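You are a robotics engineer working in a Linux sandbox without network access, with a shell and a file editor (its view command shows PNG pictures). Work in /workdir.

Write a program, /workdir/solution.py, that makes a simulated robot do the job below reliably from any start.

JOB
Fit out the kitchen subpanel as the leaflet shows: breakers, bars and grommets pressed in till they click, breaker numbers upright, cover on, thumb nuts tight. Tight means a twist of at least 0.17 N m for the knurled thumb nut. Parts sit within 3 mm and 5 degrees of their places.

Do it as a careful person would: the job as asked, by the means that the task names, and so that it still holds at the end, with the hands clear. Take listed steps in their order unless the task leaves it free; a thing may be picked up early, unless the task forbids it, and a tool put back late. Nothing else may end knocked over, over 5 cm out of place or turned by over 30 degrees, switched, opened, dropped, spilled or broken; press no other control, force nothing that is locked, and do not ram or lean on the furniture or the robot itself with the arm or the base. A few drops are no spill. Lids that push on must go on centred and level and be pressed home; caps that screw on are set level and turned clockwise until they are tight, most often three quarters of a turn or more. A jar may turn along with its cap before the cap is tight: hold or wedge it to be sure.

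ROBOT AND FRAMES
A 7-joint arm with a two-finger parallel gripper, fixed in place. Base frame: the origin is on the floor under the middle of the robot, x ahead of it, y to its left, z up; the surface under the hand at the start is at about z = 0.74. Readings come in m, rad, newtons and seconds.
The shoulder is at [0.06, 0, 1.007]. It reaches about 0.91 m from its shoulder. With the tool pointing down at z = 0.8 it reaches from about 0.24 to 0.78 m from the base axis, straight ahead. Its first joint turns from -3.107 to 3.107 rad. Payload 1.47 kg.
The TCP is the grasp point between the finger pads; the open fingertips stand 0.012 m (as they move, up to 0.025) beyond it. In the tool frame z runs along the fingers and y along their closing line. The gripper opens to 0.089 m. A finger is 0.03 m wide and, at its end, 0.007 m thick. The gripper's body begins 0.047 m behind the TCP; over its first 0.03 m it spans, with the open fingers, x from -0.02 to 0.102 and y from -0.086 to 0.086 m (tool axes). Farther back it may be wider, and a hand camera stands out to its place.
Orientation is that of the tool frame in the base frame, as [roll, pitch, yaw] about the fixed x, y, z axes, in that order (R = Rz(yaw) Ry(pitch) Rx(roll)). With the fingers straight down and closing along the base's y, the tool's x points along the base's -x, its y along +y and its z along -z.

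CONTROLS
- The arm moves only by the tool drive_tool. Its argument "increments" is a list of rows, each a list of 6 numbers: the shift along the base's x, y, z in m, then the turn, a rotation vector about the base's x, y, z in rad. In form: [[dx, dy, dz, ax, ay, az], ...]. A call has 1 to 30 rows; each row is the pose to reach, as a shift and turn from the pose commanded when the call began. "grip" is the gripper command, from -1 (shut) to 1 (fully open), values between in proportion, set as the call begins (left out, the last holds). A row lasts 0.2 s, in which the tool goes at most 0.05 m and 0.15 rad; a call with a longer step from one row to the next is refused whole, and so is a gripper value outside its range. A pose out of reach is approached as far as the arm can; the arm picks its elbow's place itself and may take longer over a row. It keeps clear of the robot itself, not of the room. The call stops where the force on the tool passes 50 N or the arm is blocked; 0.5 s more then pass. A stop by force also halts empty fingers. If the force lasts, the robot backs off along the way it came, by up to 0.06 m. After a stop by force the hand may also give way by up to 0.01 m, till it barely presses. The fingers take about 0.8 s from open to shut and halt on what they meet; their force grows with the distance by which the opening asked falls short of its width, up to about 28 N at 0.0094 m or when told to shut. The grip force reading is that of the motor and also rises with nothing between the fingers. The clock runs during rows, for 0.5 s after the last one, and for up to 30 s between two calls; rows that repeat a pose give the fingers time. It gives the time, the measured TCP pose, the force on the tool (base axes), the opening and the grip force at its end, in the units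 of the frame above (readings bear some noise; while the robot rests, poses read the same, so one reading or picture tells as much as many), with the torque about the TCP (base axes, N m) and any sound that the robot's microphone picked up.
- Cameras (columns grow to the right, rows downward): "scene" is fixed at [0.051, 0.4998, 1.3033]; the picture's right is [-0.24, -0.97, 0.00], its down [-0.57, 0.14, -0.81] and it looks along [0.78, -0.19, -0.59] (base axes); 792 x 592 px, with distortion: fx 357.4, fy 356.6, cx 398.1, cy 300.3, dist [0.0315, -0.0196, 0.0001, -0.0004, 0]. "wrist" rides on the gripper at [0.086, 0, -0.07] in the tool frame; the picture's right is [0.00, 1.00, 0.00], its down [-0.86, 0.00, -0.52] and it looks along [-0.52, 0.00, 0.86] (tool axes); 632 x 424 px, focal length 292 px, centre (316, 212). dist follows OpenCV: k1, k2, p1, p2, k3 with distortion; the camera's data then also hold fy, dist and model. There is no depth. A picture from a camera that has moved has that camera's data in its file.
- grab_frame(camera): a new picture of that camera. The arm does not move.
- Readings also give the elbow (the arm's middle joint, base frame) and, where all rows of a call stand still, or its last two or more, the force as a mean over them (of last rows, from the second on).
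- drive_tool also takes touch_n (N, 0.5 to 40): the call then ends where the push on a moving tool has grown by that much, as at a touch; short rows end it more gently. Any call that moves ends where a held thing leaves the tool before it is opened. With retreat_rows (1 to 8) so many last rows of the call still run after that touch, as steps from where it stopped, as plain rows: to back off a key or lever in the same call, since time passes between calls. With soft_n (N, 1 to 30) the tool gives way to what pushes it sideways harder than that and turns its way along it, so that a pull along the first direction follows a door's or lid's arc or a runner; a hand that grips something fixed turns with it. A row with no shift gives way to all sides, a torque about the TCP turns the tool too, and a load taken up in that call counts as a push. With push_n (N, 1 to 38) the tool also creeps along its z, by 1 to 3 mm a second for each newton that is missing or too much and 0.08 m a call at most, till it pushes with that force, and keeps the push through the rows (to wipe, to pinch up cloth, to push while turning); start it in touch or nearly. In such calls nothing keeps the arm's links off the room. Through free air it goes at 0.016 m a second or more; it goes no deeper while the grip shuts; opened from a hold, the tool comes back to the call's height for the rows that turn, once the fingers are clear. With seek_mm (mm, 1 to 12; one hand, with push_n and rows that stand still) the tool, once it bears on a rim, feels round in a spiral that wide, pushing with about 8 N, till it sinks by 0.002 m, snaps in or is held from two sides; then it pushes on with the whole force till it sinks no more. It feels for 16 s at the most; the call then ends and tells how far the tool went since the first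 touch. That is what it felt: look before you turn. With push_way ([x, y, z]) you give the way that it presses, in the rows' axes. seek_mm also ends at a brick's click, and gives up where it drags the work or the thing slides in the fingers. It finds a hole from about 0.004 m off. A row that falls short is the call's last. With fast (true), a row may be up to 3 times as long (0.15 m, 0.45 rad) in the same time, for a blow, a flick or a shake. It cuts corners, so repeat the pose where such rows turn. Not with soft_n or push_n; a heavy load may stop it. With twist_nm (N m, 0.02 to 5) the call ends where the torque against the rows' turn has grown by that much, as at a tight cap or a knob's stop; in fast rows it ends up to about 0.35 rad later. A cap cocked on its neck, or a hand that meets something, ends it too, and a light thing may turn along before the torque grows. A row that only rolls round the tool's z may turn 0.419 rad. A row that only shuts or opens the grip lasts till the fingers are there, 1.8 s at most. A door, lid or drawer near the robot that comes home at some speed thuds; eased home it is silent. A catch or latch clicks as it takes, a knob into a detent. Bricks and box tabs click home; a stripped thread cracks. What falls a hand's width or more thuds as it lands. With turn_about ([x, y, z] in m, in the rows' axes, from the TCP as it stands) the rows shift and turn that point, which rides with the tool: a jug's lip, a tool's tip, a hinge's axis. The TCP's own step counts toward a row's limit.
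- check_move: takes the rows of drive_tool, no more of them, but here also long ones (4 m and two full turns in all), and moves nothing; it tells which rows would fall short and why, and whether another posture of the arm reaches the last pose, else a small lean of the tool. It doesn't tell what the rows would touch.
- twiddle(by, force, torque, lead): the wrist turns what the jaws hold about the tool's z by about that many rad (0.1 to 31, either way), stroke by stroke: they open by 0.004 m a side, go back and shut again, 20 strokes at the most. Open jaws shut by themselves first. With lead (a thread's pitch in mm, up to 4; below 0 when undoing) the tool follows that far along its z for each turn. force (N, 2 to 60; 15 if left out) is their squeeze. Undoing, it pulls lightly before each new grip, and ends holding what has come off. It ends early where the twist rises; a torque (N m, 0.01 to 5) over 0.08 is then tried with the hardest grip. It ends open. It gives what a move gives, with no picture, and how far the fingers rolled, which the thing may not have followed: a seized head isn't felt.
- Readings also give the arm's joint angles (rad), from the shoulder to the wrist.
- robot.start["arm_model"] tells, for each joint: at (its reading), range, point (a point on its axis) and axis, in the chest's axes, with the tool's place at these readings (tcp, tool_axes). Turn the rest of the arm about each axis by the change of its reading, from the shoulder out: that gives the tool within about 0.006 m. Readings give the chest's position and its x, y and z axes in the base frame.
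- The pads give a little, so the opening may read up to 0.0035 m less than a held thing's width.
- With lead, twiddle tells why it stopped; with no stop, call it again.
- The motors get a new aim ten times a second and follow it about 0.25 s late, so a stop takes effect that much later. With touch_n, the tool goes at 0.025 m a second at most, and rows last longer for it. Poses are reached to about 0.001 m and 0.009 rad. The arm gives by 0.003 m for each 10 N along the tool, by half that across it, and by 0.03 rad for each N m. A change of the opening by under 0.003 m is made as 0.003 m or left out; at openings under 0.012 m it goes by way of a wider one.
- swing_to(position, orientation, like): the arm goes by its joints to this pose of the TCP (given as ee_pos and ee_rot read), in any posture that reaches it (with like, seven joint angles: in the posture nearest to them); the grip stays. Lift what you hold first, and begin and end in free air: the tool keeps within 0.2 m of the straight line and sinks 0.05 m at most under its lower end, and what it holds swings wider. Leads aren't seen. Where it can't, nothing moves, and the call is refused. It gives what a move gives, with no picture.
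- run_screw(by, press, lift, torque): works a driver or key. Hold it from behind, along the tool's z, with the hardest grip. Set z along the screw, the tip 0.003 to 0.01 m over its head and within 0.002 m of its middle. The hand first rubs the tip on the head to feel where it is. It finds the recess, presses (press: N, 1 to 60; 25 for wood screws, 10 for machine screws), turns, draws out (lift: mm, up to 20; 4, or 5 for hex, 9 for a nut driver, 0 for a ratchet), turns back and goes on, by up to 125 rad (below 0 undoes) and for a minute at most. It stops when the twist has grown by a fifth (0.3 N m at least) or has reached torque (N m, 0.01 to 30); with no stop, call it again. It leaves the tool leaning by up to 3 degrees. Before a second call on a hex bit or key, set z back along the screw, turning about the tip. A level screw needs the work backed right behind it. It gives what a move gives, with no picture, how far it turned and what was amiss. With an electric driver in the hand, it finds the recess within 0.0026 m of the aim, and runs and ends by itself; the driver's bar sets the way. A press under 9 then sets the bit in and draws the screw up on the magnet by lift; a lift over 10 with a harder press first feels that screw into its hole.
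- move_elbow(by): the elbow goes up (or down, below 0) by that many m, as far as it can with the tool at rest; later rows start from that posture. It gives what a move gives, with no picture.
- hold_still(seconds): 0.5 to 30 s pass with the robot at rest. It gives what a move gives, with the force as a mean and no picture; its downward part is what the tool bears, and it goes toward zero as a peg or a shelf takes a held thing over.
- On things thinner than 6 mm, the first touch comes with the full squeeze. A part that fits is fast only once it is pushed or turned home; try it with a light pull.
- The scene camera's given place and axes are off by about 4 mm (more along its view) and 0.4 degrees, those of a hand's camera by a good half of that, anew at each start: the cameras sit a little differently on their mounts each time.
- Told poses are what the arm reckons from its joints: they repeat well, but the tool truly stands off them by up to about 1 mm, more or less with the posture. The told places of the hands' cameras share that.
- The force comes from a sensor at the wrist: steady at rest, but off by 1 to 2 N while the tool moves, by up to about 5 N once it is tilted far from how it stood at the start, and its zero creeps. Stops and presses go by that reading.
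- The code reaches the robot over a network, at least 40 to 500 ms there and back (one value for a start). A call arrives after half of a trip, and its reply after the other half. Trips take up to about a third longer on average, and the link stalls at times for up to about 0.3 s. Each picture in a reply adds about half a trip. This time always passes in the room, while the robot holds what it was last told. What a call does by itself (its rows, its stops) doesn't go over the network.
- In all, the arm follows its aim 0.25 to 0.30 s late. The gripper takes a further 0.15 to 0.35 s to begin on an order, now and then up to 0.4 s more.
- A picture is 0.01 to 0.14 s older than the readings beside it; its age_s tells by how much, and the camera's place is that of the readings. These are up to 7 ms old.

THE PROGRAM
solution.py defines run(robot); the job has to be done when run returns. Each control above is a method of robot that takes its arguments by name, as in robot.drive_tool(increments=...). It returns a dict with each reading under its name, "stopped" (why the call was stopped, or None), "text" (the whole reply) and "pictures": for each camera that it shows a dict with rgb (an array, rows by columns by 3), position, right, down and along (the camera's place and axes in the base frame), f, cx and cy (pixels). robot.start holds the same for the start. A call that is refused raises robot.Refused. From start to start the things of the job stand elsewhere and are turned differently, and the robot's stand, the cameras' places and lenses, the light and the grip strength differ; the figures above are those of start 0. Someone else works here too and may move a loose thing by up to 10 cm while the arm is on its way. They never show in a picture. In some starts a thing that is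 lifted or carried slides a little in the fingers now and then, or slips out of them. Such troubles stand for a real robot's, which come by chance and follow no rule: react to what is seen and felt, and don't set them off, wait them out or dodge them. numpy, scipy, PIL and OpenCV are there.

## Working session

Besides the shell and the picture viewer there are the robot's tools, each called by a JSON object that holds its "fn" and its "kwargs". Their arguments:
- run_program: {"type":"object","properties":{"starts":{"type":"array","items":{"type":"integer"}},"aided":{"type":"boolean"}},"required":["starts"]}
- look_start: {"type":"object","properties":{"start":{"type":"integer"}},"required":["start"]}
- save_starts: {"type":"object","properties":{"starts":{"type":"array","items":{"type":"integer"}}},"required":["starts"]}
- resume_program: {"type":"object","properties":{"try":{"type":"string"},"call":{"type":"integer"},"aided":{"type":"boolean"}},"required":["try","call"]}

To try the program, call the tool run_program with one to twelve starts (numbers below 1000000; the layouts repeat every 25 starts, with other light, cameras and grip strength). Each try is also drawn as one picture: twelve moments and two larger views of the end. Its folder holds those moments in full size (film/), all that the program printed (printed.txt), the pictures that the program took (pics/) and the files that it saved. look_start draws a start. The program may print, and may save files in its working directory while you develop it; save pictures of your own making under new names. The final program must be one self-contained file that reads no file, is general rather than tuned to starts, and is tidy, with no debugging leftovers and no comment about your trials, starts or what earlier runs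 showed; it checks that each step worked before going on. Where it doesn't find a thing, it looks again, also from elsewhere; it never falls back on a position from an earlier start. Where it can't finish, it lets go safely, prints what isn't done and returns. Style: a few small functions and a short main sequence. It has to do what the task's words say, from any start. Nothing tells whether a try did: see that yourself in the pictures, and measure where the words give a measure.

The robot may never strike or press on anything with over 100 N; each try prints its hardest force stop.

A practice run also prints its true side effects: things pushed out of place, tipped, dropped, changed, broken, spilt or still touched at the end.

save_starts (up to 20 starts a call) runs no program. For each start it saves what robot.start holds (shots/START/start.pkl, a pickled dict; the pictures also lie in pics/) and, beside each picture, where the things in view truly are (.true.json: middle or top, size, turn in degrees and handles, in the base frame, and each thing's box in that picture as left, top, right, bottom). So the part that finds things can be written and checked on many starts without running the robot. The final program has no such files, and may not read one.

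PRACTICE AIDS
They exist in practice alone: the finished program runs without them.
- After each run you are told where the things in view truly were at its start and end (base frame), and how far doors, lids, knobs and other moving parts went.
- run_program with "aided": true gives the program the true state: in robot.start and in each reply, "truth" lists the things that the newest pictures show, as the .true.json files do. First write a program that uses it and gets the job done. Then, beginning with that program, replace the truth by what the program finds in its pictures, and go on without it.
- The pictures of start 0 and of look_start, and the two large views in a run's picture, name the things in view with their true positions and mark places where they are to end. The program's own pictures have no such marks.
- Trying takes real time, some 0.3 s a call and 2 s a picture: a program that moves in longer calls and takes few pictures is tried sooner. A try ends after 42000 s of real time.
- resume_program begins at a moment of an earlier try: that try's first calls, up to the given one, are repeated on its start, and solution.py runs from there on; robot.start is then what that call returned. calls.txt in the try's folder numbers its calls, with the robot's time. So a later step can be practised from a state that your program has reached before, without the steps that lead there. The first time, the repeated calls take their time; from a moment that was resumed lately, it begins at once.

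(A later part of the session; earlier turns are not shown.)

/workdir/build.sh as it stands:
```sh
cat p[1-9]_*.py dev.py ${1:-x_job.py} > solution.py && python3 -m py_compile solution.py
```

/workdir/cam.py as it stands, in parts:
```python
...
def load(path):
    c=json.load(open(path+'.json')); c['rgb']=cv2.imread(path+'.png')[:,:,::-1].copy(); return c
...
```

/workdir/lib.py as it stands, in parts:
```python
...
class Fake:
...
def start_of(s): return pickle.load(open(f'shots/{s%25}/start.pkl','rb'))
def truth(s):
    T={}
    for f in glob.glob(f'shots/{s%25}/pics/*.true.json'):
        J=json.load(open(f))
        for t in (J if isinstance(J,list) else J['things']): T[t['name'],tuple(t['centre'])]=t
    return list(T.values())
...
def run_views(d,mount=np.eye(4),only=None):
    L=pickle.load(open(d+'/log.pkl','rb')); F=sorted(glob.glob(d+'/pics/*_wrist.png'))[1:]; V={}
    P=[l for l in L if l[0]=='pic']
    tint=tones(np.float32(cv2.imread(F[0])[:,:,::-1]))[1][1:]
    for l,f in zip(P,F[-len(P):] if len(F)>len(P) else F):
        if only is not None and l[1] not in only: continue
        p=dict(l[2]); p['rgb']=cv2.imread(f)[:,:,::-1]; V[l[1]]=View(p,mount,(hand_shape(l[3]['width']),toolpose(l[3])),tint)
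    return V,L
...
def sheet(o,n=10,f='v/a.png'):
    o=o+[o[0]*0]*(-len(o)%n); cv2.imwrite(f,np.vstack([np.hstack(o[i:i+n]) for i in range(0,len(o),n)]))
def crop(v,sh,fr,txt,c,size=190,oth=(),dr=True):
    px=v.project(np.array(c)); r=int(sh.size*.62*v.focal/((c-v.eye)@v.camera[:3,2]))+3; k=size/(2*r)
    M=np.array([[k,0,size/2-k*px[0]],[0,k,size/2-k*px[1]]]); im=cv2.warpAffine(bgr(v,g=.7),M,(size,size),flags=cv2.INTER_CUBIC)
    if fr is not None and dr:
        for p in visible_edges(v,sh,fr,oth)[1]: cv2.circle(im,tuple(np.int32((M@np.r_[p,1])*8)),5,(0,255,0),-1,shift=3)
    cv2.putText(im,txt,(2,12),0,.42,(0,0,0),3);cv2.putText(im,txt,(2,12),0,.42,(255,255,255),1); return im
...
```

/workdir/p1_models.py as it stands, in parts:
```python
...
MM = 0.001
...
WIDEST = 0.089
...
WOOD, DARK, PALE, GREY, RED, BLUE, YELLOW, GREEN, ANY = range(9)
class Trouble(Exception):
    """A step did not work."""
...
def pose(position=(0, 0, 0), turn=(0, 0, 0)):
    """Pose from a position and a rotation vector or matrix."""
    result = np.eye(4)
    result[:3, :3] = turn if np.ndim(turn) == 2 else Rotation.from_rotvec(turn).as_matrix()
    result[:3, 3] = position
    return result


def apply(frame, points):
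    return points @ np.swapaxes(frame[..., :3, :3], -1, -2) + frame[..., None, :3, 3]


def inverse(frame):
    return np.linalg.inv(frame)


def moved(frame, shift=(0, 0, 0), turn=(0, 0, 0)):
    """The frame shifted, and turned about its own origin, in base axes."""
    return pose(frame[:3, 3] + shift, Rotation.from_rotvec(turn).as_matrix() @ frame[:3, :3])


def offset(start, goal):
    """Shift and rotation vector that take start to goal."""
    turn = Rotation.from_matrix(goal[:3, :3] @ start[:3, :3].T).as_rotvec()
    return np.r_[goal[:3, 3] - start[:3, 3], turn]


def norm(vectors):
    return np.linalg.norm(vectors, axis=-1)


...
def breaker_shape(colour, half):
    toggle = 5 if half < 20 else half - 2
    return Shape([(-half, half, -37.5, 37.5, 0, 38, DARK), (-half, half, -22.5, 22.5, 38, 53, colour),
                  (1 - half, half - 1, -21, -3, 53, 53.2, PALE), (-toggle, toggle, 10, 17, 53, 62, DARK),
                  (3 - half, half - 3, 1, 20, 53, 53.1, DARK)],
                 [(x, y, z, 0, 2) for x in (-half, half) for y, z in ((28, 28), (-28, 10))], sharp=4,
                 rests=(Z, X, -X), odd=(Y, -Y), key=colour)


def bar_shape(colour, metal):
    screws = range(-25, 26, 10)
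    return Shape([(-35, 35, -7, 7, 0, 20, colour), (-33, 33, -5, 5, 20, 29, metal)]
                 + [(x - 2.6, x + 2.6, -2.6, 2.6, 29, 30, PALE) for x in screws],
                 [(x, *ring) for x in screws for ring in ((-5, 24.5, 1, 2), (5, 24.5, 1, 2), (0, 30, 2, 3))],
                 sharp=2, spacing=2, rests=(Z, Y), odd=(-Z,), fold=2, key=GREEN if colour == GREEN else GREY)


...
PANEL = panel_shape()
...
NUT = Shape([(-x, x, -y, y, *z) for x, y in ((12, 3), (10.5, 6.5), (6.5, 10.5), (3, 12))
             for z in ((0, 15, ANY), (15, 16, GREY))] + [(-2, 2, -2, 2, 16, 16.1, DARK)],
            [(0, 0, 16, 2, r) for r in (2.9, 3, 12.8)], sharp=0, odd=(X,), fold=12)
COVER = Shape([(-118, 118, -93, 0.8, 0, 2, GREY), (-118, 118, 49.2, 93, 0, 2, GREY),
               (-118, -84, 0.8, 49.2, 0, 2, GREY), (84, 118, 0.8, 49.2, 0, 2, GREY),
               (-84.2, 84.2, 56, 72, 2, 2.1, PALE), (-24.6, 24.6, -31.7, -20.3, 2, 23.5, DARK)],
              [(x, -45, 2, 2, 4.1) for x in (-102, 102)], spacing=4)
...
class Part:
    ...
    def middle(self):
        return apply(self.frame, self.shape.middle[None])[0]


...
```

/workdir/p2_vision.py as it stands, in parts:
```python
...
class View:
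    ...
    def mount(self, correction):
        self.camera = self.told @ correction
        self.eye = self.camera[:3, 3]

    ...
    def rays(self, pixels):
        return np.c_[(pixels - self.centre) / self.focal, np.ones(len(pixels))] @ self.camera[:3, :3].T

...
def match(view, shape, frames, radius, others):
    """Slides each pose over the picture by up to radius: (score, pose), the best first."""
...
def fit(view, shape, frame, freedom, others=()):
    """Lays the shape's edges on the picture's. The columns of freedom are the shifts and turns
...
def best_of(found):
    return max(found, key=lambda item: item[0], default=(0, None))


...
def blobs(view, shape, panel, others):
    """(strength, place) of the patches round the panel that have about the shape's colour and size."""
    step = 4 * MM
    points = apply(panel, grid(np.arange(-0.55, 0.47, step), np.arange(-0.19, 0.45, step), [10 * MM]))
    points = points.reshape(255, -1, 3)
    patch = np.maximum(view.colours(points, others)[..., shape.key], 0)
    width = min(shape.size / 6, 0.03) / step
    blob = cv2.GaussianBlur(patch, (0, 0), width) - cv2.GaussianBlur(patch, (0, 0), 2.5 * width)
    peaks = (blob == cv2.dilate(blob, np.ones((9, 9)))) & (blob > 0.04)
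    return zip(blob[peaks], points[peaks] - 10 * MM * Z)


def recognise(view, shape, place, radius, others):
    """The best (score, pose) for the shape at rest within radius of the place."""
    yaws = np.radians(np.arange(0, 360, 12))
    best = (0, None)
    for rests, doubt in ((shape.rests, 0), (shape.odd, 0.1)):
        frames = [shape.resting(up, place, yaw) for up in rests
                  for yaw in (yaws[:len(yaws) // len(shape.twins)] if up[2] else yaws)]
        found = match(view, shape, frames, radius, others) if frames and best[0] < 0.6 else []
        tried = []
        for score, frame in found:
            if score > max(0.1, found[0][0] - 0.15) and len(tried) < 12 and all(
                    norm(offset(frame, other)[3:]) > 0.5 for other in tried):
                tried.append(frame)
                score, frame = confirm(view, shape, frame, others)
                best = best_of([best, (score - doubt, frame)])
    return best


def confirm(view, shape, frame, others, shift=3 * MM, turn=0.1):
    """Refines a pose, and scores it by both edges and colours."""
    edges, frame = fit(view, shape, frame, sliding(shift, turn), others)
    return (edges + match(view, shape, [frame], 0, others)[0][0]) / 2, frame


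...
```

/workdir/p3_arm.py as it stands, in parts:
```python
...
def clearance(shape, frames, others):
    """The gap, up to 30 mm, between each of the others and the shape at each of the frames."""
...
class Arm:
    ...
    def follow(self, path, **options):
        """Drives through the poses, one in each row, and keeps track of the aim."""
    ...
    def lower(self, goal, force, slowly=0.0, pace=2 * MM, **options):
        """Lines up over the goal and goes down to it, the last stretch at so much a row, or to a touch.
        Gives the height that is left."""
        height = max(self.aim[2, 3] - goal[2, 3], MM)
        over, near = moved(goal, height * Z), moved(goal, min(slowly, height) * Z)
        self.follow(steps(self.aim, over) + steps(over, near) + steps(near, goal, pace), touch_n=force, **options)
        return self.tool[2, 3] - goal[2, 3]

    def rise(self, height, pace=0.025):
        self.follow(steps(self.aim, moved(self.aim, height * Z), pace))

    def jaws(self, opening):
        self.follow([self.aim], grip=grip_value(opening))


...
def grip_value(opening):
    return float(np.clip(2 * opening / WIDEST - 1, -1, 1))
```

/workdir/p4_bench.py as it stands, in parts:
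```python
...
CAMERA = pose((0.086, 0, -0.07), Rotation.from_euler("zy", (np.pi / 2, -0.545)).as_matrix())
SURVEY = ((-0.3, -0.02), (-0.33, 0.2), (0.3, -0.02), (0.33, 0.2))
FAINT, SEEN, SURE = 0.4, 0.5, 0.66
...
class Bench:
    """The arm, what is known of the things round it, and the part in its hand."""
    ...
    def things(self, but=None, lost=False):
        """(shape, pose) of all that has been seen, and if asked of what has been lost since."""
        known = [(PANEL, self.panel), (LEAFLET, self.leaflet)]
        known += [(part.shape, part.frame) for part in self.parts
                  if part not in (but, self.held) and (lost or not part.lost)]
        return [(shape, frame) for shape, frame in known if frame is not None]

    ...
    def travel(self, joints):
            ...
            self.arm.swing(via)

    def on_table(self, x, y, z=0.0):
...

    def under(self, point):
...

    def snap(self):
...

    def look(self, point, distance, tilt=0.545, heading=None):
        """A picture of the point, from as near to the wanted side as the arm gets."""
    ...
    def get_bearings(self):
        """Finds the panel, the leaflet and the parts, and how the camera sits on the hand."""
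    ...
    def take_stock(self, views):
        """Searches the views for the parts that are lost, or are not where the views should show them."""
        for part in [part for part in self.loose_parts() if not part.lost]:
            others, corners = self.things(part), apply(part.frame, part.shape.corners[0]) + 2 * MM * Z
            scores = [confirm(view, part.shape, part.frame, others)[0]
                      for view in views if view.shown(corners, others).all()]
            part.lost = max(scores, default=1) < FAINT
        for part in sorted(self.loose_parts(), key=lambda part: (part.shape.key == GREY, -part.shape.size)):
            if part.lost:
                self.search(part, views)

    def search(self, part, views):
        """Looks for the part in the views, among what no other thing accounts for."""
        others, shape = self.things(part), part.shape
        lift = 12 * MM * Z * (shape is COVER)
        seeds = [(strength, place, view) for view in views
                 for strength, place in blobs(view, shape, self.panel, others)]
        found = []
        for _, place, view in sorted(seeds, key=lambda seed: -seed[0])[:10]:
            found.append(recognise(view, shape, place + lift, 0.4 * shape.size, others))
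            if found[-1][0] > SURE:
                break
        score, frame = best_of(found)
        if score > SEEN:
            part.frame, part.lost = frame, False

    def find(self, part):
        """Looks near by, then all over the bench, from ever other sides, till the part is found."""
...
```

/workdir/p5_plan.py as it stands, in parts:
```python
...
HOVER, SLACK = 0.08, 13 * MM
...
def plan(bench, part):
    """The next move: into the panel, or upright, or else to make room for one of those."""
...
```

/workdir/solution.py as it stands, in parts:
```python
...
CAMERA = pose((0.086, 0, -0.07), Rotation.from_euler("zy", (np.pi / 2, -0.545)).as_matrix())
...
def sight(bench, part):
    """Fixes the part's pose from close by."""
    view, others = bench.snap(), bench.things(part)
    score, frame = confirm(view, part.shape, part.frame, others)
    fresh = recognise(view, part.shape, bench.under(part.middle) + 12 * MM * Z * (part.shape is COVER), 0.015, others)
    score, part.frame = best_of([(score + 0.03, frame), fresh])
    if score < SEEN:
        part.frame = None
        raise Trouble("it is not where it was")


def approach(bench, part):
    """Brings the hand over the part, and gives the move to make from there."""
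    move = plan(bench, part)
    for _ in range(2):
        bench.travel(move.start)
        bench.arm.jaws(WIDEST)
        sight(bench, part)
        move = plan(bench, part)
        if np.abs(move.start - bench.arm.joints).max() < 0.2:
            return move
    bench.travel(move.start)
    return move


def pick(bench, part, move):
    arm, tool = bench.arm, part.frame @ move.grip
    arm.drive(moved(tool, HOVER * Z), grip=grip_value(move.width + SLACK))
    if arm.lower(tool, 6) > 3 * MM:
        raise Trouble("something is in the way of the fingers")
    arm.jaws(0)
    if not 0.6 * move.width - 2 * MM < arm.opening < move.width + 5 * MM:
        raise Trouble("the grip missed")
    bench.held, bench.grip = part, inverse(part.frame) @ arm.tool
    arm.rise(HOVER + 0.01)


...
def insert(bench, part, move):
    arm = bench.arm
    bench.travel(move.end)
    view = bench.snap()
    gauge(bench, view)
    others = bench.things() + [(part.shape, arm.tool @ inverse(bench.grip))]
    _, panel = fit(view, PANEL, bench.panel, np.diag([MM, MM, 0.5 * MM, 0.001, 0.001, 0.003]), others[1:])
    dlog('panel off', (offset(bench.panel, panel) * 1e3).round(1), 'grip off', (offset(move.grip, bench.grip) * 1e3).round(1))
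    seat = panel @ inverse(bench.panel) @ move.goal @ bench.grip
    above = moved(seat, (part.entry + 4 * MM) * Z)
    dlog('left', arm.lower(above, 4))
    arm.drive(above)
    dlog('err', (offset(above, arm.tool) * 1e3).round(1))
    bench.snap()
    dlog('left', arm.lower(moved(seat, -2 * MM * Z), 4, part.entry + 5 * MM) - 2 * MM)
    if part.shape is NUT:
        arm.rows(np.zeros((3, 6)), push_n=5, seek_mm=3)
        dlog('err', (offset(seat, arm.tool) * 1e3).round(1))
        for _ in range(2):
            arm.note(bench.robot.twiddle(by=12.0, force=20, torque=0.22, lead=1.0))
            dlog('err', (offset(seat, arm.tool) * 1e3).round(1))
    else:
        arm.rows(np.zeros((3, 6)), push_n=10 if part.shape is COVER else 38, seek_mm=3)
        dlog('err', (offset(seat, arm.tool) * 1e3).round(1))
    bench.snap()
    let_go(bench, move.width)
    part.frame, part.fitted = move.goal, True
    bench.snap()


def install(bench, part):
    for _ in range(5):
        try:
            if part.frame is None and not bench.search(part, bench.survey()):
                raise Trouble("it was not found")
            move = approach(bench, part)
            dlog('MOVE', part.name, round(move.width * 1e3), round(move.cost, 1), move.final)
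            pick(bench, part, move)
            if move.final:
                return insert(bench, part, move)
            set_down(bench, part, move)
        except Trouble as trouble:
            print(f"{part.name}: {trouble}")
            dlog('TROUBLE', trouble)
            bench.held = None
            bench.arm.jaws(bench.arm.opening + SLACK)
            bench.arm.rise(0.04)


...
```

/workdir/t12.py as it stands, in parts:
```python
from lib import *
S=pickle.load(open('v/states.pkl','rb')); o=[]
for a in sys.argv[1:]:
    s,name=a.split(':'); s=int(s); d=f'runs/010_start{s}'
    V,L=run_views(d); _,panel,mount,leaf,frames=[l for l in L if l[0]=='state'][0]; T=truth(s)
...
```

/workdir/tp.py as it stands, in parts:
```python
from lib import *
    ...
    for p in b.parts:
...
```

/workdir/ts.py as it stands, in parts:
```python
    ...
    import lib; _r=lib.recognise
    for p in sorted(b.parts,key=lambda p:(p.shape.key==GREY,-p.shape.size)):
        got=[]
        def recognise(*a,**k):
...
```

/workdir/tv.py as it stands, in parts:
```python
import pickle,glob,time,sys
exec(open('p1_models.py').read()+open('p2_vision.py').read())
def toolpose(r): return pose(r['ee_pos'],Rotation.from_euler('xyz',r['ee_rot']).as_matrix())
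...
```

View /workdir/v/a.png

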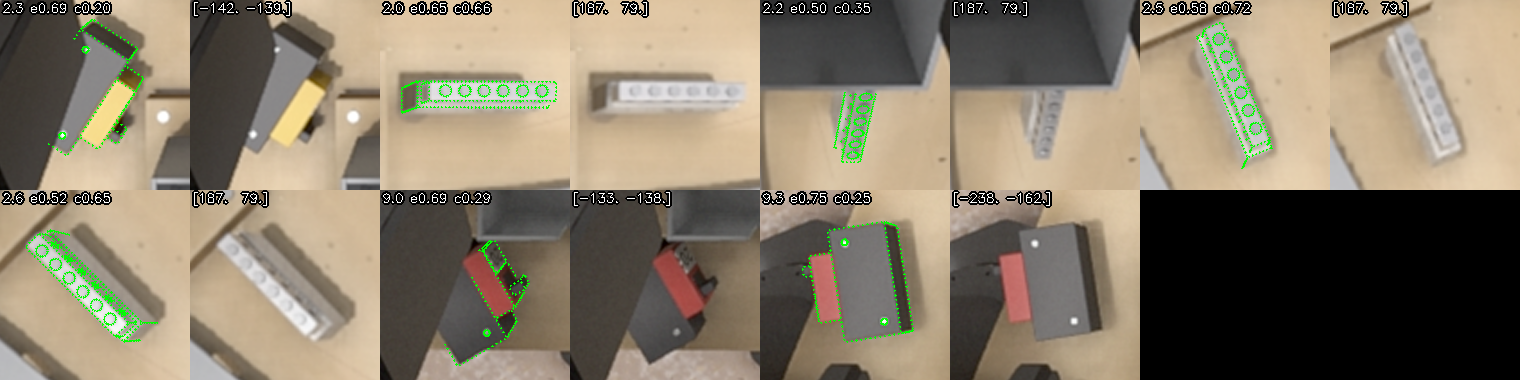

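```bash
cd /workdir && cat > t13.py <<'EOF'
from lib import *
S=pickle.load(open('v/states.pkl','rb'))
for s in (2,0,13,1,14):
    d=f'runs/010_start{s}'
    V,L=run_views(d); _,panel,mount,leaf,frames=[l for l in L if l[0]=='state'][0]
    b=Bench(Fake(start_of(s))); b.panel,b.leaflet=S[s][:2]
    for p,f in zip(b.parts,S[s][2]): p.frame=f; p.lost=f is None or p.shape.size<.05
    p=b.parts[5]; vs=list(V.values())[:7]
    for v in vs: v.mount(mount)
    c=[x['centre'] for x in truth(s) if 'white n' in x['name']][0]
    for kk in (GREY,PALE):
        p.shape.key=kk
        seeds=sorted([(round(float(st),2),i,np.int32((inverse(panel)@np.r_[pl,1])[:2]*1e3).tolist(),'*'*int(norm(pl[:2]-c[:2])<.03)) for i,v in enumerate(vs) for st,pl in blobs(v,p.shape,panel,b.things(p))],reverse=True)
        print(s,kk,len(seeds),' '.join(f'{a}/{i}{xy}{m}' for a,i,xy,m in seeds[:16]).replace(', ',','))
EOF
python3 t13.py
```

```text
2 3 84 0.47/1[114,145] 0.47/0[214,241] 0.43/5[214,241] 0.42/6[114,145] 0.42/5[118,145] 0.42/3[-157,-138] 0.4/0[118,145] 0.4/0[-133,-166] 0.38/6[214,241] 0.37/4[-185,57] 0.36/3[-185,61] 0.36/2[334,-30] 0.35/3[-257,21] 0.34/1[-265,17] 0.31/5[190,81]* 0.31/0[194,81]*
2 2 47 0.39/3[-157,-138] 0.36/4[-185,57] 0.36/3[-185,61] 0.35/3[-257,21] 0.35/1[-265,17] 0.31/5[186,81]* 0.31/0[194,81]* 0.29/2[214,81]* 0.28/0[-261,21] 0.26/1[30,205] 0.26/0[-185,57] 0.25/6[198,73]* 0.24/2[-69,201] 0.24/1[66,209] 0.23/2[26,205] 0.22/2[130,217]
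0 3 70 0.48/0[162,145]* 0.47/6[162,145]* 0.47/5[162,145]* 0.47/0[310,129] 0.44/2[310,129] 0.4/5[310,129] 0.38/6[310,125] 0.38/6[170,69] 0.36/4[-281,-14] 0.35/1[-293,-10] 0.35/0[170,73] 0.34/4[-261,237] 0.33/3[-281,-10] 0.33/0[-285,-10] 0.32/5[170,73] 0.31/3[-261,237]
0 2 47 0.49/0[162,141]* 0.48/6[162,141]* 0.47/5[162,141]* 0.36/1[-293,-10] 0.35/4[-281,-14] 0.33/4[-261,237] 0.32/0[-285,-10] 0.31/3[-281,-10] 0.29/5[186,29] 0.29/3[-261,237] 0.29/0[190,29] 0.26/0[-269,237] 0.22/1[-1,217] 0.21/1[58,213] 0.2/2[114,209] 0.2/2[-9,217]
13 3 75 0.51/5[57,-122]* 0.49/0[61,-126]* 0.44/5[369,149] 0.44/1[45,-126]* 0.4/0[193,121] 0.39/6[193,121] 0.39/5[193,121] 0.39/2[201,125] 0.38/4[-138,129] 0.38/0[-102,-122] 0.36/6[369,149] 0.36/5[273,385] 0.36/0[369,149] 0.33/6[269,389] 0.32/2[45,-130]* 0.31/0[-142,129]
13 2 50 0.51/5[57,-122]* 0.49/0[57,-126]* 0.4/1[45,-126]* 0.37/4[-138,129] 0.36/5[273,385] 0.35/0[-102,-122] 0.33/6[269,389] 0.33/2[45,-130]* 0.3/6[281,273] 0.3/6[277,305] 0.3/6[273,341] 0.28/5[281,241] 0.28/0[-142,133] 0.26/1[5,201] 0.25/2[-66,197] 0.25/1[49,205]
1 3 82 0.5/5[38,-138]* 0.48/2[42,-142]* 0.46/6[66,121] 0.46/0[50,-142]* 0.44/5[66,121] 0.44/1[50,-142]* 0.43/0[366,193] 0.43/0[66,117] 0.4/5[362,193] 0.37/6[362,193] 0.36/4[-193,153] 0.35/4[-325,-82] 0.35/3[-325,-78] 0.34/3[-189,157] 0.34/1[-337,-78] 0.32/0[-329,-78]
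1 2 53 0.49/0[46,-142]* 0.48/2[42,-142]* 0.47/5[38,-138]* 0.47/1[54,-142]* 0.35/4[-193,153] 0.34/4[-325,-82] 0.34/3[-189,157] 0.34/3[-325,-78] 0.34/1[-337,-78] 0.29/0[-329,-78] 0.27/0[-197,157] 0.21/5[-69,185] 0.21/2[-61,185] 0.21/1[10,193] 0.19/1[66,197] 0.17/5[270,221]
14 3 84 0.52/2[365,181]* 0.52/0[369,189]* 0.5/6[369,189]* 0.5/5[369,189]* 0.43/0[321,97] 0.41/6[173,101] 0.4/5[173,101] 0.4/0[173,101] 0.39/5[321,97] 0.38/2[329,97] 0.37/3[-294,-82] 0.36/0[-110,-122] 0.35/6[321,97] 0.3/0[-298,-82] 0.29/1[97,-190] 0.28/3[-106,-122]
14 2 52 0.52/2[365,181]* 0.52/0[369,189]* 0.5/6[369,189]* 0.5/5[369,189]* 0.37/3[-294,-82] 0.34/0[-110,-122] 0.28/0[-298,-78] 0.25/2[-106,-130] 0.22/1[17,177] 0.21/2[-54,185] 0.2/2[-14,181] 0.2/1[97,169] 0.19/3[-206,201] 0.19/2[69,173] 0.18/3[-66,185] 0.17/3[-122,193]
```

```bash
cd /workdir && python3 - <<'EOF'
def sub(f,a,b,n=1):
    s=open(f).read(); assert a in s,(f,a); open(f,'w').write(s.replace(a,b,n))
sub('p1_models.py','key=GREEN if colour == GREEN else GREY)','key=colour)')
sub('p4_bench.py','(part.shape.key == GREY, -part.shape.size)','(part.shape.key in (GREY, PALE), -part.shape.size)')
sub('ts.py','p.shape.key==GREY','p.shape.key in (GREY,PALE)')
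sub('p4_bench.py','''        found = []
        for _, place, view in sorted(seeds, key=lambda seed: -seed[0])[:10]:
            found.append(recognise(view, shape, place + lift, 0.4 * shape.size, others))
            if found[-1][0] > SURE:
                break
        score, frame = best_of(found)
''','''        score, frame, tried = 0, None, []
        for _, place, view in sorted(seeds, key=lambda seed: -seed[0]):
            if score < SURE and len(tried) < 10 and sum(norm(place - other) < 0.025 for other in tried) < 2:
                tried.append(place)
                score, frame = best_of([(score, frame), recognise(view, shape, place + lift, 0.4 * shape.size, others)])
''')
sub('p4_bench.py','SURVEY = ((-0.3, -0.02), (-0.33, 0.2), (0.3, -0.02), (0.33, 0.2))','SURVEY = ((-0.28, -0.05), (-0.33, 0.2), (0.28, -0.05), (0.33, 0.2))')
EOF
python3 ts.py runs/010_start* 2>&1 | cut -c1-200 | sed 's/bre//g' & python3 tp.py 0 1 4 5 7 8 11 12 13 14 | cut -c1-420; wait
```

```text
0 5s 27 grbr:[75 15 c1.3 -0.44,-0.09][45 0 c0.7] lebr:[53 -15 c1.6 -0.47,-0.07][45 45 c2.0 -0.44,-0.09][45 0 c0.7] blbr:[45 -27 c1.9 -0.30,-0.09][45 0 c0.6] ribr:[45 45 c2.1 -0.26,-0.09][45 0 c0.6] yebr:[45 45 c2.7 -0.22,-0.09][45 0 c0.7] whba:[30 15 c1.8 -0.21,-0.08][70 55 c2.2 -0.28,-0.09][14 0 c0.6] grba:[70 0 c1.1 0.43,0.12][70 -35 c2.4 -0.22,-0.09][14 0 c0.8] legr:[28 0 c0.8 0.31,0.15][30 55 c2.1 0.30,0.15][16 0
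1 4s 25 grbr:[45 0 c0.7] lebr:[53 -0 c1.3 -0.20,0.01][45 -27 c1.9 -0.30,0.09][45 0 c0.6] blbr:[53 -15 c1.8 -0.21,0.00][45 -27 c1.9 -0.22,0.03][45 0 c0.6] ribr:[24 0 c1.8 -0.22,0.03][45 0 c0.7] yebr:[75 -35 c2.9 -0.22,0.03][45 0 c0.6] whba:[70 -0 c1.9 -0.29,0.04][70 -35 c2.8 -0.22,0.03][14 0 c0.8] grba:[70 0 c2.1 -0.21,0.03][70 -35 c1.9 -0.22,0.03][14 0 c0.8] legr:[30 -35 c3.1 -0.22,0.03][16 0 c0.8] rigr:[35 15 c4.6 -
4 3s 24 grbr:[45 0 c0.6] lebr:[53 -0 c1.2 -0.47,-0.07][45 45 c2.0 -0.44,-0.09][45 0 c0.7] blbr:[45 -27 c2.0 -0.30,0.03][45 0 c0.7] ribr:[75 -27 c3.3 -0.44,-0.09][45 0 c0.7] yebr:[45 0 c0.6] whba:[30 -15 c1.6 -0.23,-0.02][70 -35 c2.0 -0.26,-0.09][14 0 c0.7] grba:[30 -0 c1.4 -0.23,-0.03][70 -35 c2.0 -0.26,-0.09][14 0 c0.7] legr:[28 0 c2.2 -0.19,-0.10][30 -35 c1.7 -0.20,-0.09][16 0 c0.6] rigr:[28 -0 c1.0 -0.19,-0.10][30
5 4s 25 grbr:[45 0 c0.5] lebr:[45 -27 c1.8 -0.22,0.05][45 0 c0.5] blbr:[45 45 c2.0 -0.28,0.03][45 0 c0.5] ribr:[45 -27 c2.4 -0.30,0.03][45 0 c0.5] yebr:[45 45 c2.7 -0.24,-0.09][45 0 c0.6] whba:[30 0 c1.1 -0.23,0.04][70 -35 c2.0 -0.30,-0.03][14 0 c0.6] grba:[30 -15 c2.9 -0.23,-0.03][70 -35 c2.0 -0.30,-0.03][14 0 c0.6] legr:[30 15 c1.2 -0.23,-0.04][30 -35 c1.5 -0.30,-0.03][16 0 c0.6] rigr:[30 0 c2.2 -0.24,-0.04][30 -35
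7 4s 26 grbr:[52 30 c1.8 0.28,0.09][45 0 c0.7] lebr:[45 45 c2.6 0.28,0.09][45 0 c0.6] blbr:[53 -0 c1.5 -0.31,-0.12][45 -27 c2.3 -0.30,-0.09][45 0 c0.8] ribr:[75 0 c1.0 -0.32,-0.11][45 45 c2.3 -0.22,-0.09][45 0 c0.7] yebr:[45 45 c3.5 -0.22,-0.09][45 0 c0.7] whba:[30 0 c2.4 0.19,0.12][70 -27 c3.2 -0.30,-0.09][14 0 c0.8] grba:[70 -27 c3.4 -0.30,-0.09][14 0 c0.8] legr:[28 0 c0.9 0.31,0.15][30 -35 c2.1 0.38,0.15][16 0 c0.
8 4s 26 grbr:[45 0 c0.7] lebr:[45 45 c2.3 -0.30,-0.09][45 0 c0.6] blbr:[75 0 c1.1 -0.28,-0.06][45 -27 c1.9 -0.30,-0.09][45 0 c0.6] ribr:[75 -0 c1.2 -0.28,0.12][45 45 c2.1 -0.26,0.09][45 0 c0.6] yebr:[75 -0 c1.3 -0.24,-0.12][45 -27 c1.9 -0.30,-0.09][45 0 c0.6] whba:[30 -0 c1.4 -0.27,0.10][70 -35 c2.6 -0.30,-0.03][14 0 c0.8] grba:[70 -35 c2.2 -0.24,-0.03][14 0 c0.7] legr:[30 -27 c2.1 -0.30,-0.09][16 0 c0.7] rigr:[28 -1
11 3s 24 grbr:[45 0 c0.5] lebr:[75 0 c1.3 0.43,0.14][45 -27 c1.9 0.40,0.13][45 0 c0.5] blbr:[45 -27 c2.8 0.40,0.13][45 0 c0.5] ribr:[45 -27 c2.2 -0.28,-0.09][45 0 c0.7] yebr:[45 35 c2.5 -0.30,-0.03][45 0 c0.7] whba:[70 -35 c2.5 0.36,0.13][14 0 c0.6] grba:[70 0 c1.8 0.37,0.13][70 -35 c2.1 0.30,0.13][14 0 c0.7] legr:[30 -35 c2.3 0.38,0.15][16 0 c0.6] rigr:[30 15 c2.3 0.31,0.15][30 -35 c2.0 0.38,0.15][16 0 c0.6] coco:[1
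12 3s 23 grbr:[45 0 c0.6] lebr:[75 -0 c0.9 -0.33,0.07][45 45 c2.0 -0.30,0.05][45 0 c0.7] blbr:[45 -27 c3.1 -0.30,0.03][45 0 c0.6] ribr:[45 -0 c0.8] yebr:[45 -27 c3.5 -0.26,-0.09][45 0 c0.5] whba:[70 -35 c2.5 0.32,0.21][14 0 c0.8] grba:[70 -27 c3.3 -0.26,-0.09][14 0 c0.7] legr:[30 0 c3.0 -0.23,-0.02][30 -35 c1.7 -0.26,-0.09][16 0 c0.7] rigr:[36 15 c3.3 -0.23,-0.02][30 -35 c1.7 -0.26,-0.09][16 0 c0.7] coco:[12 0 c1.9] 
13 4s 25 grbr:[75 15 c1.3 0.40,0.09][45 0 c0.5] lebr:[75 -0 c1.3 -0.33,-0.02][45 45 c2.9 -0.30,-0.01][45 0 c0.6] blbr:[45 -27 c2.2 0.32,0.09][45 0 c0.5] ribr:[75 55 c3.3 -0.28,-0.09][45 0 c0.6] yebr:[75 -0 c1.5 -0.32,0.01][45 45 c1.8 -0.30,-0.01][45 0 c0.6] whba:[70 -0 c3.9 -0.23,-0.08][70 55 c2.1 -0.24,-0.09][14 0 c0.7] grba:[70 -35 c2.3 -0.30,-0.09][14 0 c0.6] legr:[30 -27 c2.1 -0.24,-0.09][16 0 c0.7] rigr:[30 -27 
14 3s 24 grbr:[45 0 c0.7] lebr:[53 42 c3.0 -0.23,-0.12][45 45 c2.4 -0.22,-0.09][45 0 c0.8] blbr:[45 -27 c3.2 -0.22,-0.09][45 0 c0.6] ribr:[45 -27 c2.1 -0.22,-0.09][45 0 c0.6] yebr:[75 0 c1.2 -0.25,0.00][75 -35 c2.2 -0.24,0.09][45 0 c0.6] whba:[70 -0 c1.0 0.43,0.17][70 -27 c2.6 -0.24,0.09][14 0 c0.7] grba:[70 -27 c3.2 -0.24,0.09][14 0 c0.7] legr:[30 -27 c2.1 0.30,0.15][16 0 c0.8] rigr:[30 55 c4.2 0.42,0.13][16 0 c0.8]
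0 13s 0.7406 gr:0.68/2 le:0.66/1 bl:0.68/0 ri:0.66/2 ye:0.67/1 whbar:0.73/2 grbar:0.71/2 legro:0.68/1 rigro:0.68/1 cocov:0.70/1 lenut:0.72/2 rinut:0.55/1 
1 15s 0.7407 gr:0.73/2 le:0.67/1 bl:0.72/2 ri:0.62/1 ye:0.64/1 whbar:0.69/2 grbar:0.71/1 legro:0.74/2 rigro:0.68/2 cocov:0.80/1 lenut:0.70/2 rinut:0.58/2 
11 11s 0.7405 gr:0.73/1 le:0.74/1 bl:0.67/1 ri:0.69/1 ye:0.68/1 whbar:0.79/1 grbar:0.77/1 legro:0.75/1 rigro:0.73/1 cocov:0.72/1 lenut:0.76/1 rinut:0.66/1 (array([2., 3.]), 0)
12 12s 0.7397 gr:0.75/1 le:0.66/2 bl:0.71/1 ri:0.62/1 ye:0.71/0 whbar:0.67/1 grbar:0.67/2 legro:0.73/0 rigro:0.64/1 cocov:0.71/2 lenut:0.74/1 rinut:0.71/0 
13 16s 0.7404 gr:0.69/2 le:0.69/1 bl:0.71/1 ri:0.70/1 ye:0.70/1 whbar:0.63/2 grbar:0.65/2 legro:0.69/1 rigro:0.62/2 cocov:0.81/1 lenut:0.62/2 rinut:0.60/1 
14 14s 0.7405 gr:0.71/1 le:0.73/1 bl:0.66/1 ri:0.73/2 ye:0.74/0 whbar:0.63/1 grbar:0.72/1 legro:0.76/2 rigro:0.69/1 cocov:0.69/2 lenut:0.57/1 rinut:0.51/454 
2 17s 0.7415 gr:0.67/2 le:0.73/1 bl:0.68/1 ri:0.65/2 ye:0.47/MISS whbar:0.66/2 grbar:0.71/2 legro:0.69/2 rigro:0.72/2 cocov:0.69/2 lenut:0.64/2 rinut:0.51/2 
4 12s 0.7401 gr:0.72/1 le:0.73/1 bl:0.71/0 ri:0.74/0 ye:0.60/0 whbar:0.74/1 grbar:0.78/0 legro:0.70/0 rigro:0.71/1 cocov:0.75/1 lenut:0.69/0 rinut:0.63/0 
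5 7s 0.7399 gr:0.74/1 le:0.70/0 bl:0.68/1 ri:0.74/1 ye:0.69/0 whbar:0.74/1 grbar:0.71/1 legro:0.77/0 rigro:0.72/0 cocov:0.70/3 lenut:0.73/1 rinut:0.71/1 
7 6s 0.7404 gr:0.74/1 le:0.77/1 bl:0.74/0 ri:0.77/2 ye:0.81/1 whbar:0.79/1 grbar:0.73/1 legro:0.83/1 rigro:0.74/1 cocov:0.77/1 lenut:0.69/1 rinut:0.70/1 
8 8s 0.7407 gr:0.75/1 le:0.70/1 bl:0.66/2 ri:0.71/1 ye:0.77/1 whbar:0.74/2 grbar:0.69/1 legro:0.75/1 rigro:0.75/1 cocov:0.72/2 lenut:0.73/1 rinut:0.61/1 
9 9s 0.7393 gr:0.76/2 le:0.50/2 bl:0.66/1 ri:0.49/MISS ye:0.74/2 whbar:0.68/2 grbar:0.75/1 legro:0.73/2 rigro:0.71/2 cocov:0.67/2 lenut:0.67/2 rinut:0.73/4 
```

```bash
cd /workdir && python3 - <<'EOF'
def sub(f,a,b,n=1):
    s=open(f).read(); assert a in s,(f,a); open(f,'w').write(s.replace(a,b,n))
sub('p2_vision.py','''    return zip(blob[peaks], points[peaks] - 10 * MM * Z)''','''    rays = view.eye - points[peaks]
    return zip(blob[peaks] * rays[:, 2] / norm(rays), points[peaks] - 10 * MM * Z)''')
sub('p2_vision.py','''    """(strength, place) of the patches round the panel that have about the shape's colour and size."""''','''    """(strength, place) of the patches round the panel that have about the shape's colour and size.
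    Those seen from straight above count most."""''')
sub('p4_bench.py','for other in tried) < 2:','for other in tried) < 3:')
EOF
cat > t14.py <<'EOF'
# false-positive census: best score of each shape at seeds that are no such part
from lib import *
S=pickle.load(open('v/states.pkl','rb')); o=[]
for s in map(int,sys.argv[2:]):
    V,L=run_views(f'runs/010_start{s}'); _,panel,mount,leaf,frames=[l for l in L if l[0]=='state'][0]; T=truth(s)
    b=Bench(Fake(start_of(s))); b.panel,b.leaflet=S[s][:2]
    for p,f in zip(b.parts,S[s][2]): p.frame=f; p.lost=f is None
    vs=list(V.values())[:7]
    for v in vs: v.mount(mount)
    for p in [b.parts[int(i)] for i in sys.argv[1].split(',')]:
        oth=b.things()
        for i,v in enumerate(vs):
            for st,pl in sorted(blobs(v,p.shape,panel,oth),key=lambda x:-x[0])[:4]:
                sc,fr=recognise(v,p.shape,pl,.4*p.shape.size,oth)
                if sc>.4:
                    c=apply(fr,p.shape.middle[None])[0]; col=match(v,p.shape,[fr],0,oth)[0][0]
                    o.append((sc,crop(v,p.shape,fr,f'{s}.{i} {p.name[-3:]} e{2*sc-col:.2f} c{col:.2f} {np.int32((inverse(panel)@np.r_[c,1])[:2]*1e3)}',c,oth=oth)))
o.sort(key=lambda x:-x[0]); print([round(x[0],2) for x in o]); sheet([x[1] for x in o[:24]],8)
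EOF
time python3 t14.py 5,7,10 14 0 13 2
```

```text
[np.float64(0.61), np.float64(0.53), np.float64(0.51), np.float64(0.5), np.float64(0.5), np.float64(0.49), np.float64(0.48), np.float64(0.46), np.float64(0.45), np.float64(0.44), np.float64(0.44), np.float64(0.44), np.float64(0.44), np.float64(0.44), np.float64(0.43), np.float64(0.43), np.float64(0.43), np.float64(0.43), np.float64(0.43), np.float64(0.42), np.float64(0.41), np.float64(0.41), np.float64(0.41), np.float64(0.41), np.float64(0.41), np.float64(0.41), np.float64(0.4), np.float64(0.4), np.float64(0.4), np.float64(0.4), np.float64(0.4)]
real	1m21.112s
user	1m55.945s
sys	0m0.307s
```

View /workdir/v/a.png

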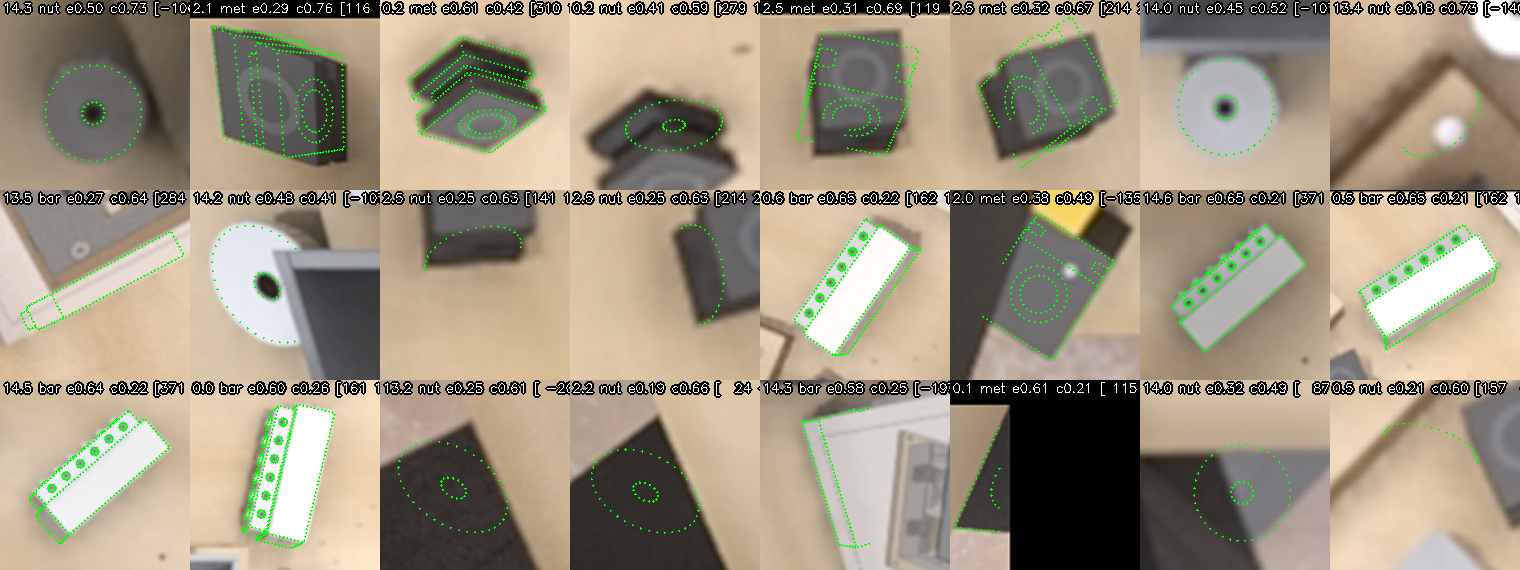

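```bash
cd /workdir && python3 - <<'EOF'
def sub(f,a,b,n=1):
    s=open(f).read(); assert a in s,(f,a); open(f,'w').write(s.replace(a,b,n))
sub('p2_vision.py','''                score, frame = confirm(view, shape, frame, others)
                best = best_of([best, (score - doubt, frame)])''','''                score, frame = confirm(view, shape, frame, others)
                if clearance(shape, frame[None], others).min() > -6 * MM:
                    best = best_of([best, (score - doubt, frame)])''')
EOF
cat > p6_job.py <<'EOF'


# ---------------------------------------------------------------- handling parts

# Shifts (x, y) and turns to try, one after the other, when a part lands on the rim of its place.
NUDGES = np.array([(0, 0, 0), (1, 0, 0), (-1, 0, 0), (0, 1, 0), (0, -1, 0),
                   (1, 1, 0), (-1, -1, 0), (1, -1, 0), (-1, 1, 0), (0, 0, 1), (0, 0, -1)]) * [1.6 * MM, 1.6 * MM, 0.012]


def sight(bench, part):
    """Fixes the part's pose from close by."""
    view, others, shape = bench.snap(), bench.things(part), part.shape
    score, frame = confirm(view, shape, part.frame, others)
    fresh = recognise(view, shape, bench.under(part.middle) + 12 * MM * Z * (shape is COVER), 0.015, others)
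    score, frame = best_of([(score + 0.03, frame), fresh])
    if score < FAINT:
        part.lost = True
        raise Trouble("it is not where it was")
    if shape is COVER:
        _, frame = fit(view, shape, frame, np.diag([2 * MM] * 3 + [0.02] * 3), others)
    part.frame = frame


def approach(bench, part):
    """Brings the hand over the part, and gives the move to make from there."""
    move = plan(bench, part)
    for _ in range(3):
        bench.travel(move.start)
        bench.arm.jaws(WIDEST)
        sight(bench, move.part)
        move = plan(bench, part)
        if np.abs(move.start - bench.arm.joints).max() < 0.15:
            return move
    bench.travel(move.start)
    return move


def pick(bench, move):
    arm, part = bench.arm, move.part
    if arm.lower(part.frame @ move.grip, 6, grip=grip_value(move.width + SLACK)) > 3 * MM:
        raise Trouble("something is in the way of the fingers")
    arm.jaws(0)
    if not 0.6 * move.width - 2 * MM < arm.opening < move.width + 5 * MM:
        part.lost = True
        raise Trouble("the grip missed")
    bench.held, bench.grip = part, move.grip
    arm.rise(HOVER + 0.01)
    check_hold(bench)


def check_hold(bench):
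    if bench.arm.opening < 5 * MM:
        bench.held.lost, bench.held = True, None
        raise Trouble("it slipped out of the fingers")


def gauge(bench):
    """Fixes how the part sits in the fingers, and gives the view."""
    view, shape = bench.snap(), bench.held.shape
    tool = view.told @ inverse(CAMERA)
    frame, axes = tool @ inverse(bench.grip), np.kron(np.eye(2), tool[:3, :3])
    axes[:, 3:] *= shape is not NUT
    firm = fit(view, shape, frame, axes * [1.2 * MM, 0.5 * MM, 0.8 * MM, 0.003, 0.012, 0.005])
    score, slid = fit(view, shape, frame, axes * [3 * MM, 0.5 * MM, 4 * MM, 0.003, 0.09, 0.005])
    dlog('   gauge', round(firm[0], 2), (offset(inverse(bench.grip), inverse(tool) @ firm[1]) * 1e3).round(1), round(score, 2), (offset(inverse(bench.grip), inverse(tool) @ slid) * 1e3).round(1))
    bench.grip = inverse(best_of([firm, (score - 0.04, slid)])[1]) @ tool
    return view


def carry(bench, move):
    """Takes the part over its goal, and gives the view from there."""
    bench.travel(move.end)
    bench.arm.follow([bench.arm.aim])
    check_hold(bench)
    return gauge(bench)


def let_go(bench, frame, slack):
    """Opens the fingers on a part that rests at the frame, and draws them clear."""
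    bench.held.frame, bench.held = frame, None
    bench.arm.jaws(bench.arm.opening + slack)
    bench.arm.rise(HOVER)


def set_down(bench, frame):
    """Stands the held part on the bench."""
    left = bench.arm.lower(moved(frame @ bench.grip, -6 * MM * Z), 3, 12 * MM)
    check_hold(bench)
    if left > 14 * MM:
        raise Trouble("something lies where it was to stand")
    let_go(bench, frame, SLACK)


def enter(bench, seat, depth):
    """Lowers the held part till it is less than `depth` over its seat, feeling round if it lands
    on the rim. Gives the tool's pose for the seat."""
    arm, part = bench.arm, bench.held
    pace = MM if part.shape is COVER else 2 * MM
    for x, y, turn in NUDGES:
        goal = seat @ pose((x, y, 0), Z * turn) @ bench.grip
        left = arm.lower(moved(goal, -2 * MM * Z), 3, part.entry + 6 * MM, pace) - 2 * MM
        dlog('   left', round(left * 1e3, 1))
        check_hold(bench)
        if left < depth:
            return goal
        arm.rise(4 * MM)
    raise Trouble("it does not go into its place")


def press_home(arm, goal):
    for force in (25, 40):
        if "snap" not in arm.sounds:
            arm.lower(moved(goal, -16 * MM * Z), force, 0.03, 1.5 * MM)
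    if "snap" not in arm.sounds:
        raise Trouble("it did not click")


def insert(bench, move, view):
    arm, part = bench.arm, bench.held
    others = bench.things()[1:] + [(part.shape, arm.tool @ inverse(bench.grip))]
    score, panel = fit(view, PANEL, bench.panel, np.diag([0.7 * MM, 0.7 * MM, 0.4 * MM, 0.001, 0.001, 0.002]), others)
    dlog('   panel off', round(score, 2), (offset(bench.panel, panel) * 1e3).round(1))
    seat, arm.sounds = panel @ inverse(bench.panel) @ move.goal, ""
    if part.shape is NUT:
        tighten(bench, seat)
    elif part.shape is COVER:
        goal = enter(bench, seat, 4 * MM)
        arm.lower(moved(goal, -6 * MM * Z), 10, 0.03, MM)
    else:
        goal = enter(bench, seat, 3.5 * MM)
        press_home(arm, goal)
    dlog('   seated', (offset(seat @ bench.grip, arm.tool) * 1e3).round(1))
    let_go(bench, move.goal, 7 * MM)
    part.fitted = True


def back_off(bench, move):
    """Draws the hand clear after a failed move, and puts back what it still holds."""
    arm = bench.arm
    if not bench.held and arm.opening > 5 * MM and move.part.lost:
        arm.jaws(arm.opening + SLACK)
    arm.rise(HOVER)
    if bench.held:
        check_hold(bench)
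        bench.travel(move.start)
        set_down(bench, move.part.frame)


def handle(bench, part):
    """Makes one move that brings the part nearer to being fitted."""
    move = approach(bench, part)
    dlog('MOVE', move.part.name, round(move.width * 1e3), round(move.cost, 1), move.final, 'tilt', round(np.degrees(np.arcsin((move.part.frame @ move.grip)[2, 0]))))
    try:
        pick(bench, move)
        view = carry(bench, move)
        if move.final:
            insert(bench, move, view)
        else:
            set_down(bench, move.goal)
    except Trouble:
        bench.shunned += [move.start, move.end]
        back_off(bench, move)
        raise


def install(bench, part):
    bench.shunned, doubtful = [], False
    for _ in range(12):
        try:
            if part.lost or doubtful:
                bench.find(part)
            doubtful = False
            handle(bench, part)
        except Trouble as trouble:
            print(f"{part.name}: {trouble}")
            dlog('TROUBLE', part.name, trouble)
            doubtful = True
        if part.fitted:
            return
    raise Trouble(f"the {part.name} could not be fitted")
EOF
cat > dev.py <<'EOF'


# ---- DEV ONLY
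import pickle, time as _time
KN={'stopped','text','clock','ee_pos','ee_rot','force','moment','width','finger_force','joint angles','elbow',"joints allow a turn about the tool's z of",'chest position','chest axes','truth','pictures','taken'}
LOG=[]; LINES=[]; KEYS=set()
def dlog(*a):
    LINES.append(' '.join(str(x) for x in a))
class Spy:
    def __init__(s,r): s.r=r; s.start=r.start; s.Refused=r.Refused; s.n=0; s.last=r.start
    def __getattr__(s,name):
        def call(**k):
            s.n+=1
            a={x:(np.round(np.array(y[-1])*1e3,1).tolist(),len(y)) if x=='increments' else np.round(y,2).tolist() for x,y in k.items() if x not in('orientation','position','camera')}
            try: R=getattr(s.r,name)(**k)
            except s.Refused as e: dlog(s.n,name,a,k.get('position'),'REFUSED',e); raise
            if name=='grab_frame':
                dlog(s.n,'pic'); LOG.append(('pic',s.n,{x:y for x,y in R['pictures'][k['camera']].items() if x!='rgb'},{x:s.last[x] for x in('ee_pos','ee_rot','width')},R.get('truth')))
            else:
                s.last=R; ex=[l for l in R['text'].split('\n') if l.split(':')[0] not in KN and l.strip() and l!=R['stopped']]
                dq=round(float(np.abs(np.array(R['joint angles'])-k['like']).max()),2) if 'like' in k else ''
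                new={x:R[x] for x in R if x not in KN and x not in KEYS}; KEYS.update(new)
                dlog(s.n,name,a,'t',R['clock'],R['ee_pos'],'F',R['force'],'M',R['moment'],'w',R['width'],R['finger_force'],dq,R['stopped'] or '',ex or '',('NEWKEYS',new) if new else '')
            return R
        return call
def _trace(cls,name,show):
    f=cls[name] if isinstance(cls,dict) else getattr(cls,name)
    def g(*a,**k):
        t=_time.process_time(); r=f(*a,**k); x=show(a,r)
        if x: dlog(f'   [{name} {_time.process_time()-t:.1f}s]',x)
        return r
    cls.__setitem__(name,g) if isinstance(cls,dict) else setattr(cls,name,g)
def _fr(f): return None if f is None else ((f[:3,3]*1e3).round(1).tolist(),Rotation.from_matrix(f[:3,:3]).as_euler('zxy',degrees=True).round(1).tolist())
_trace(Bench,'search',lambda a,r:(a[1].name,_fr(None if a[1].lost else inverse(a[0].panel)@a[1].frame)))
_trace(globals(),'calibrate',lambda a,r:(_fr(r[0]),(offset(np.eye(4),r[1])*1e3).round(2).tolist()))
_trace(globals(),'recognise',lambda a,r:f'{r[0]:.2f}' if r[0]>.4 else '')
_trace(Arm,'route',lambda a,r:'detour' if len(r)>1 else '')
def _finish():
    open('log.txt','w').write('\n'.join(LINES)+'\n'); pickle.dump(LOG,open('log.pkl','wb'))
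_trace(globals(),'sight',lambda a,r:(a[1].name,_fr(inverse(a[0].panel)@a[1].frame)))
def _state(b,tag='state'): LOG.append((tag,b.panel,b.mount,b.leaflet,[p.frame for p in b.parts],b.robot.n,b.held and b.parts.index(b.held),b.grip))
_trace(globals(),'gauge',lambda a,r:_state(a[0],'gauge'))
_trace(globals(),'pick',lambda a,r:_state(a[0],'pick'))
EOF
cat > x_nut.py <<'EOF'
def tighten(bench,seat):
    arm=bench.arm; goal=enter(bench,seat,0.02); bench.snap()
    def rep(): dlog('   at',(offset(seat@bench.grip,arm.tool)*1e3).round(1),'j7',arm.joints[6])
    if 'left' in bench.held.name:
        arm.lower(moved(goal,-2*MM*Z),6,.03,MM); rep()
        for i in range(3):
            r=arm.call('twiddle',by=7.0,force=20,torque=0.22,lead=1.0); arm.aim=arm.tool; rep(); bench.snap()
            if r['stopped']: break
    else:
        for i in range(4):
            room=2.8-arm.joints[6]; n=int(room/.2)+1
            rows=[moved(arm.aim,turn=arm.aim[:3,2]*a) for a in np.linspace(0,room,n+1)[1:]]
            a0=arm.aim; r=arm.follow(rows,push_n=3,twist_nm=0.2); rep()
            if r['stopped']: break
            arm.aim=moved(arm.aim,Z*(arm.tool[2,3]-arm.aim[2,3]))
            arm.jaws(0.04); bench.snap(); room=-2.8-arm.joints[6]; n=int(-room/.4)+1
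            arm.follow([moved(arm.aim,turn=arm.aim[:3,2]*a) for a in np.linspace(0,room,n+1)[1:]]); arm.jaws(0); rep()
def run(robot):
    b=Bench(Spy(robot))
    try:
        b.get_bearings(); _state(b)
        for p in b.parts[9:]:
            install(b,p); _finish()
        b.look(b.on_table(0,-.04,.06),.2,0,np.pi/2)
    finally:
        _finish()
EOF
cat > x_job.py <<'EOF'
def run(robot):
    b=Bench(Spy(robot))
    try:
        b.get_bearings(); _state(b)
        for p in b.parts:
            try: install(b,p)
            except Trouble as t: print(t)
            _finish()
        print('NOT DONE',[p.name for p in b.parts if not p.fitted])
    finally:
        _finish()
EOF
sed -i "s/_,panel,mount,leaf,frames=\[l for l in L if l\[0\]=='state'\]\[0\]/_,panel,mount,leaf,frames,*_=[l for l in L if l[0]=='state'][0]/" ts.py t1[1-4].py
sh build.sh x_nut.py && python3 ts.py runs/010_start14 runs/010_start2 runs/010_start13 | cut -c1-200 | sed 's/bre//g'
```

```text
14 9s 0.7405 gr:0.71/1 le:0.74/1 bl:0.73/1 ri:0.69/1 ye:0.74/0 whbar:0.76/2 grbar:0.72/1 legro:0.66/2 rigro:0.69/1 cocov:0.80/1 lenut:0.61/1 rinut:0.57/1 
2 16s 0.7415 gr:0.67/2 le:0.73/1 bl:0.68/1 ri:0.65/2 ye:0.47/MISS whbar:0.66/2 grbar:0.71/2 legro:0.69/2 rigro:0.72/2 cocov:0.85/1 lenut:0.64/2 rinut:0.64/2 
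13 13s 0.7404 gr:0.69/1 le:0.72/2 bl:0.71/1 ri:0.70/1 ye:0.70/1 whbar:0.63/2 grbar:0.66/1 legro:0.69/1 rigro:0.64/3 cocov:0.81/1 lenut:0.62/2 rinut:0.60/1 
```

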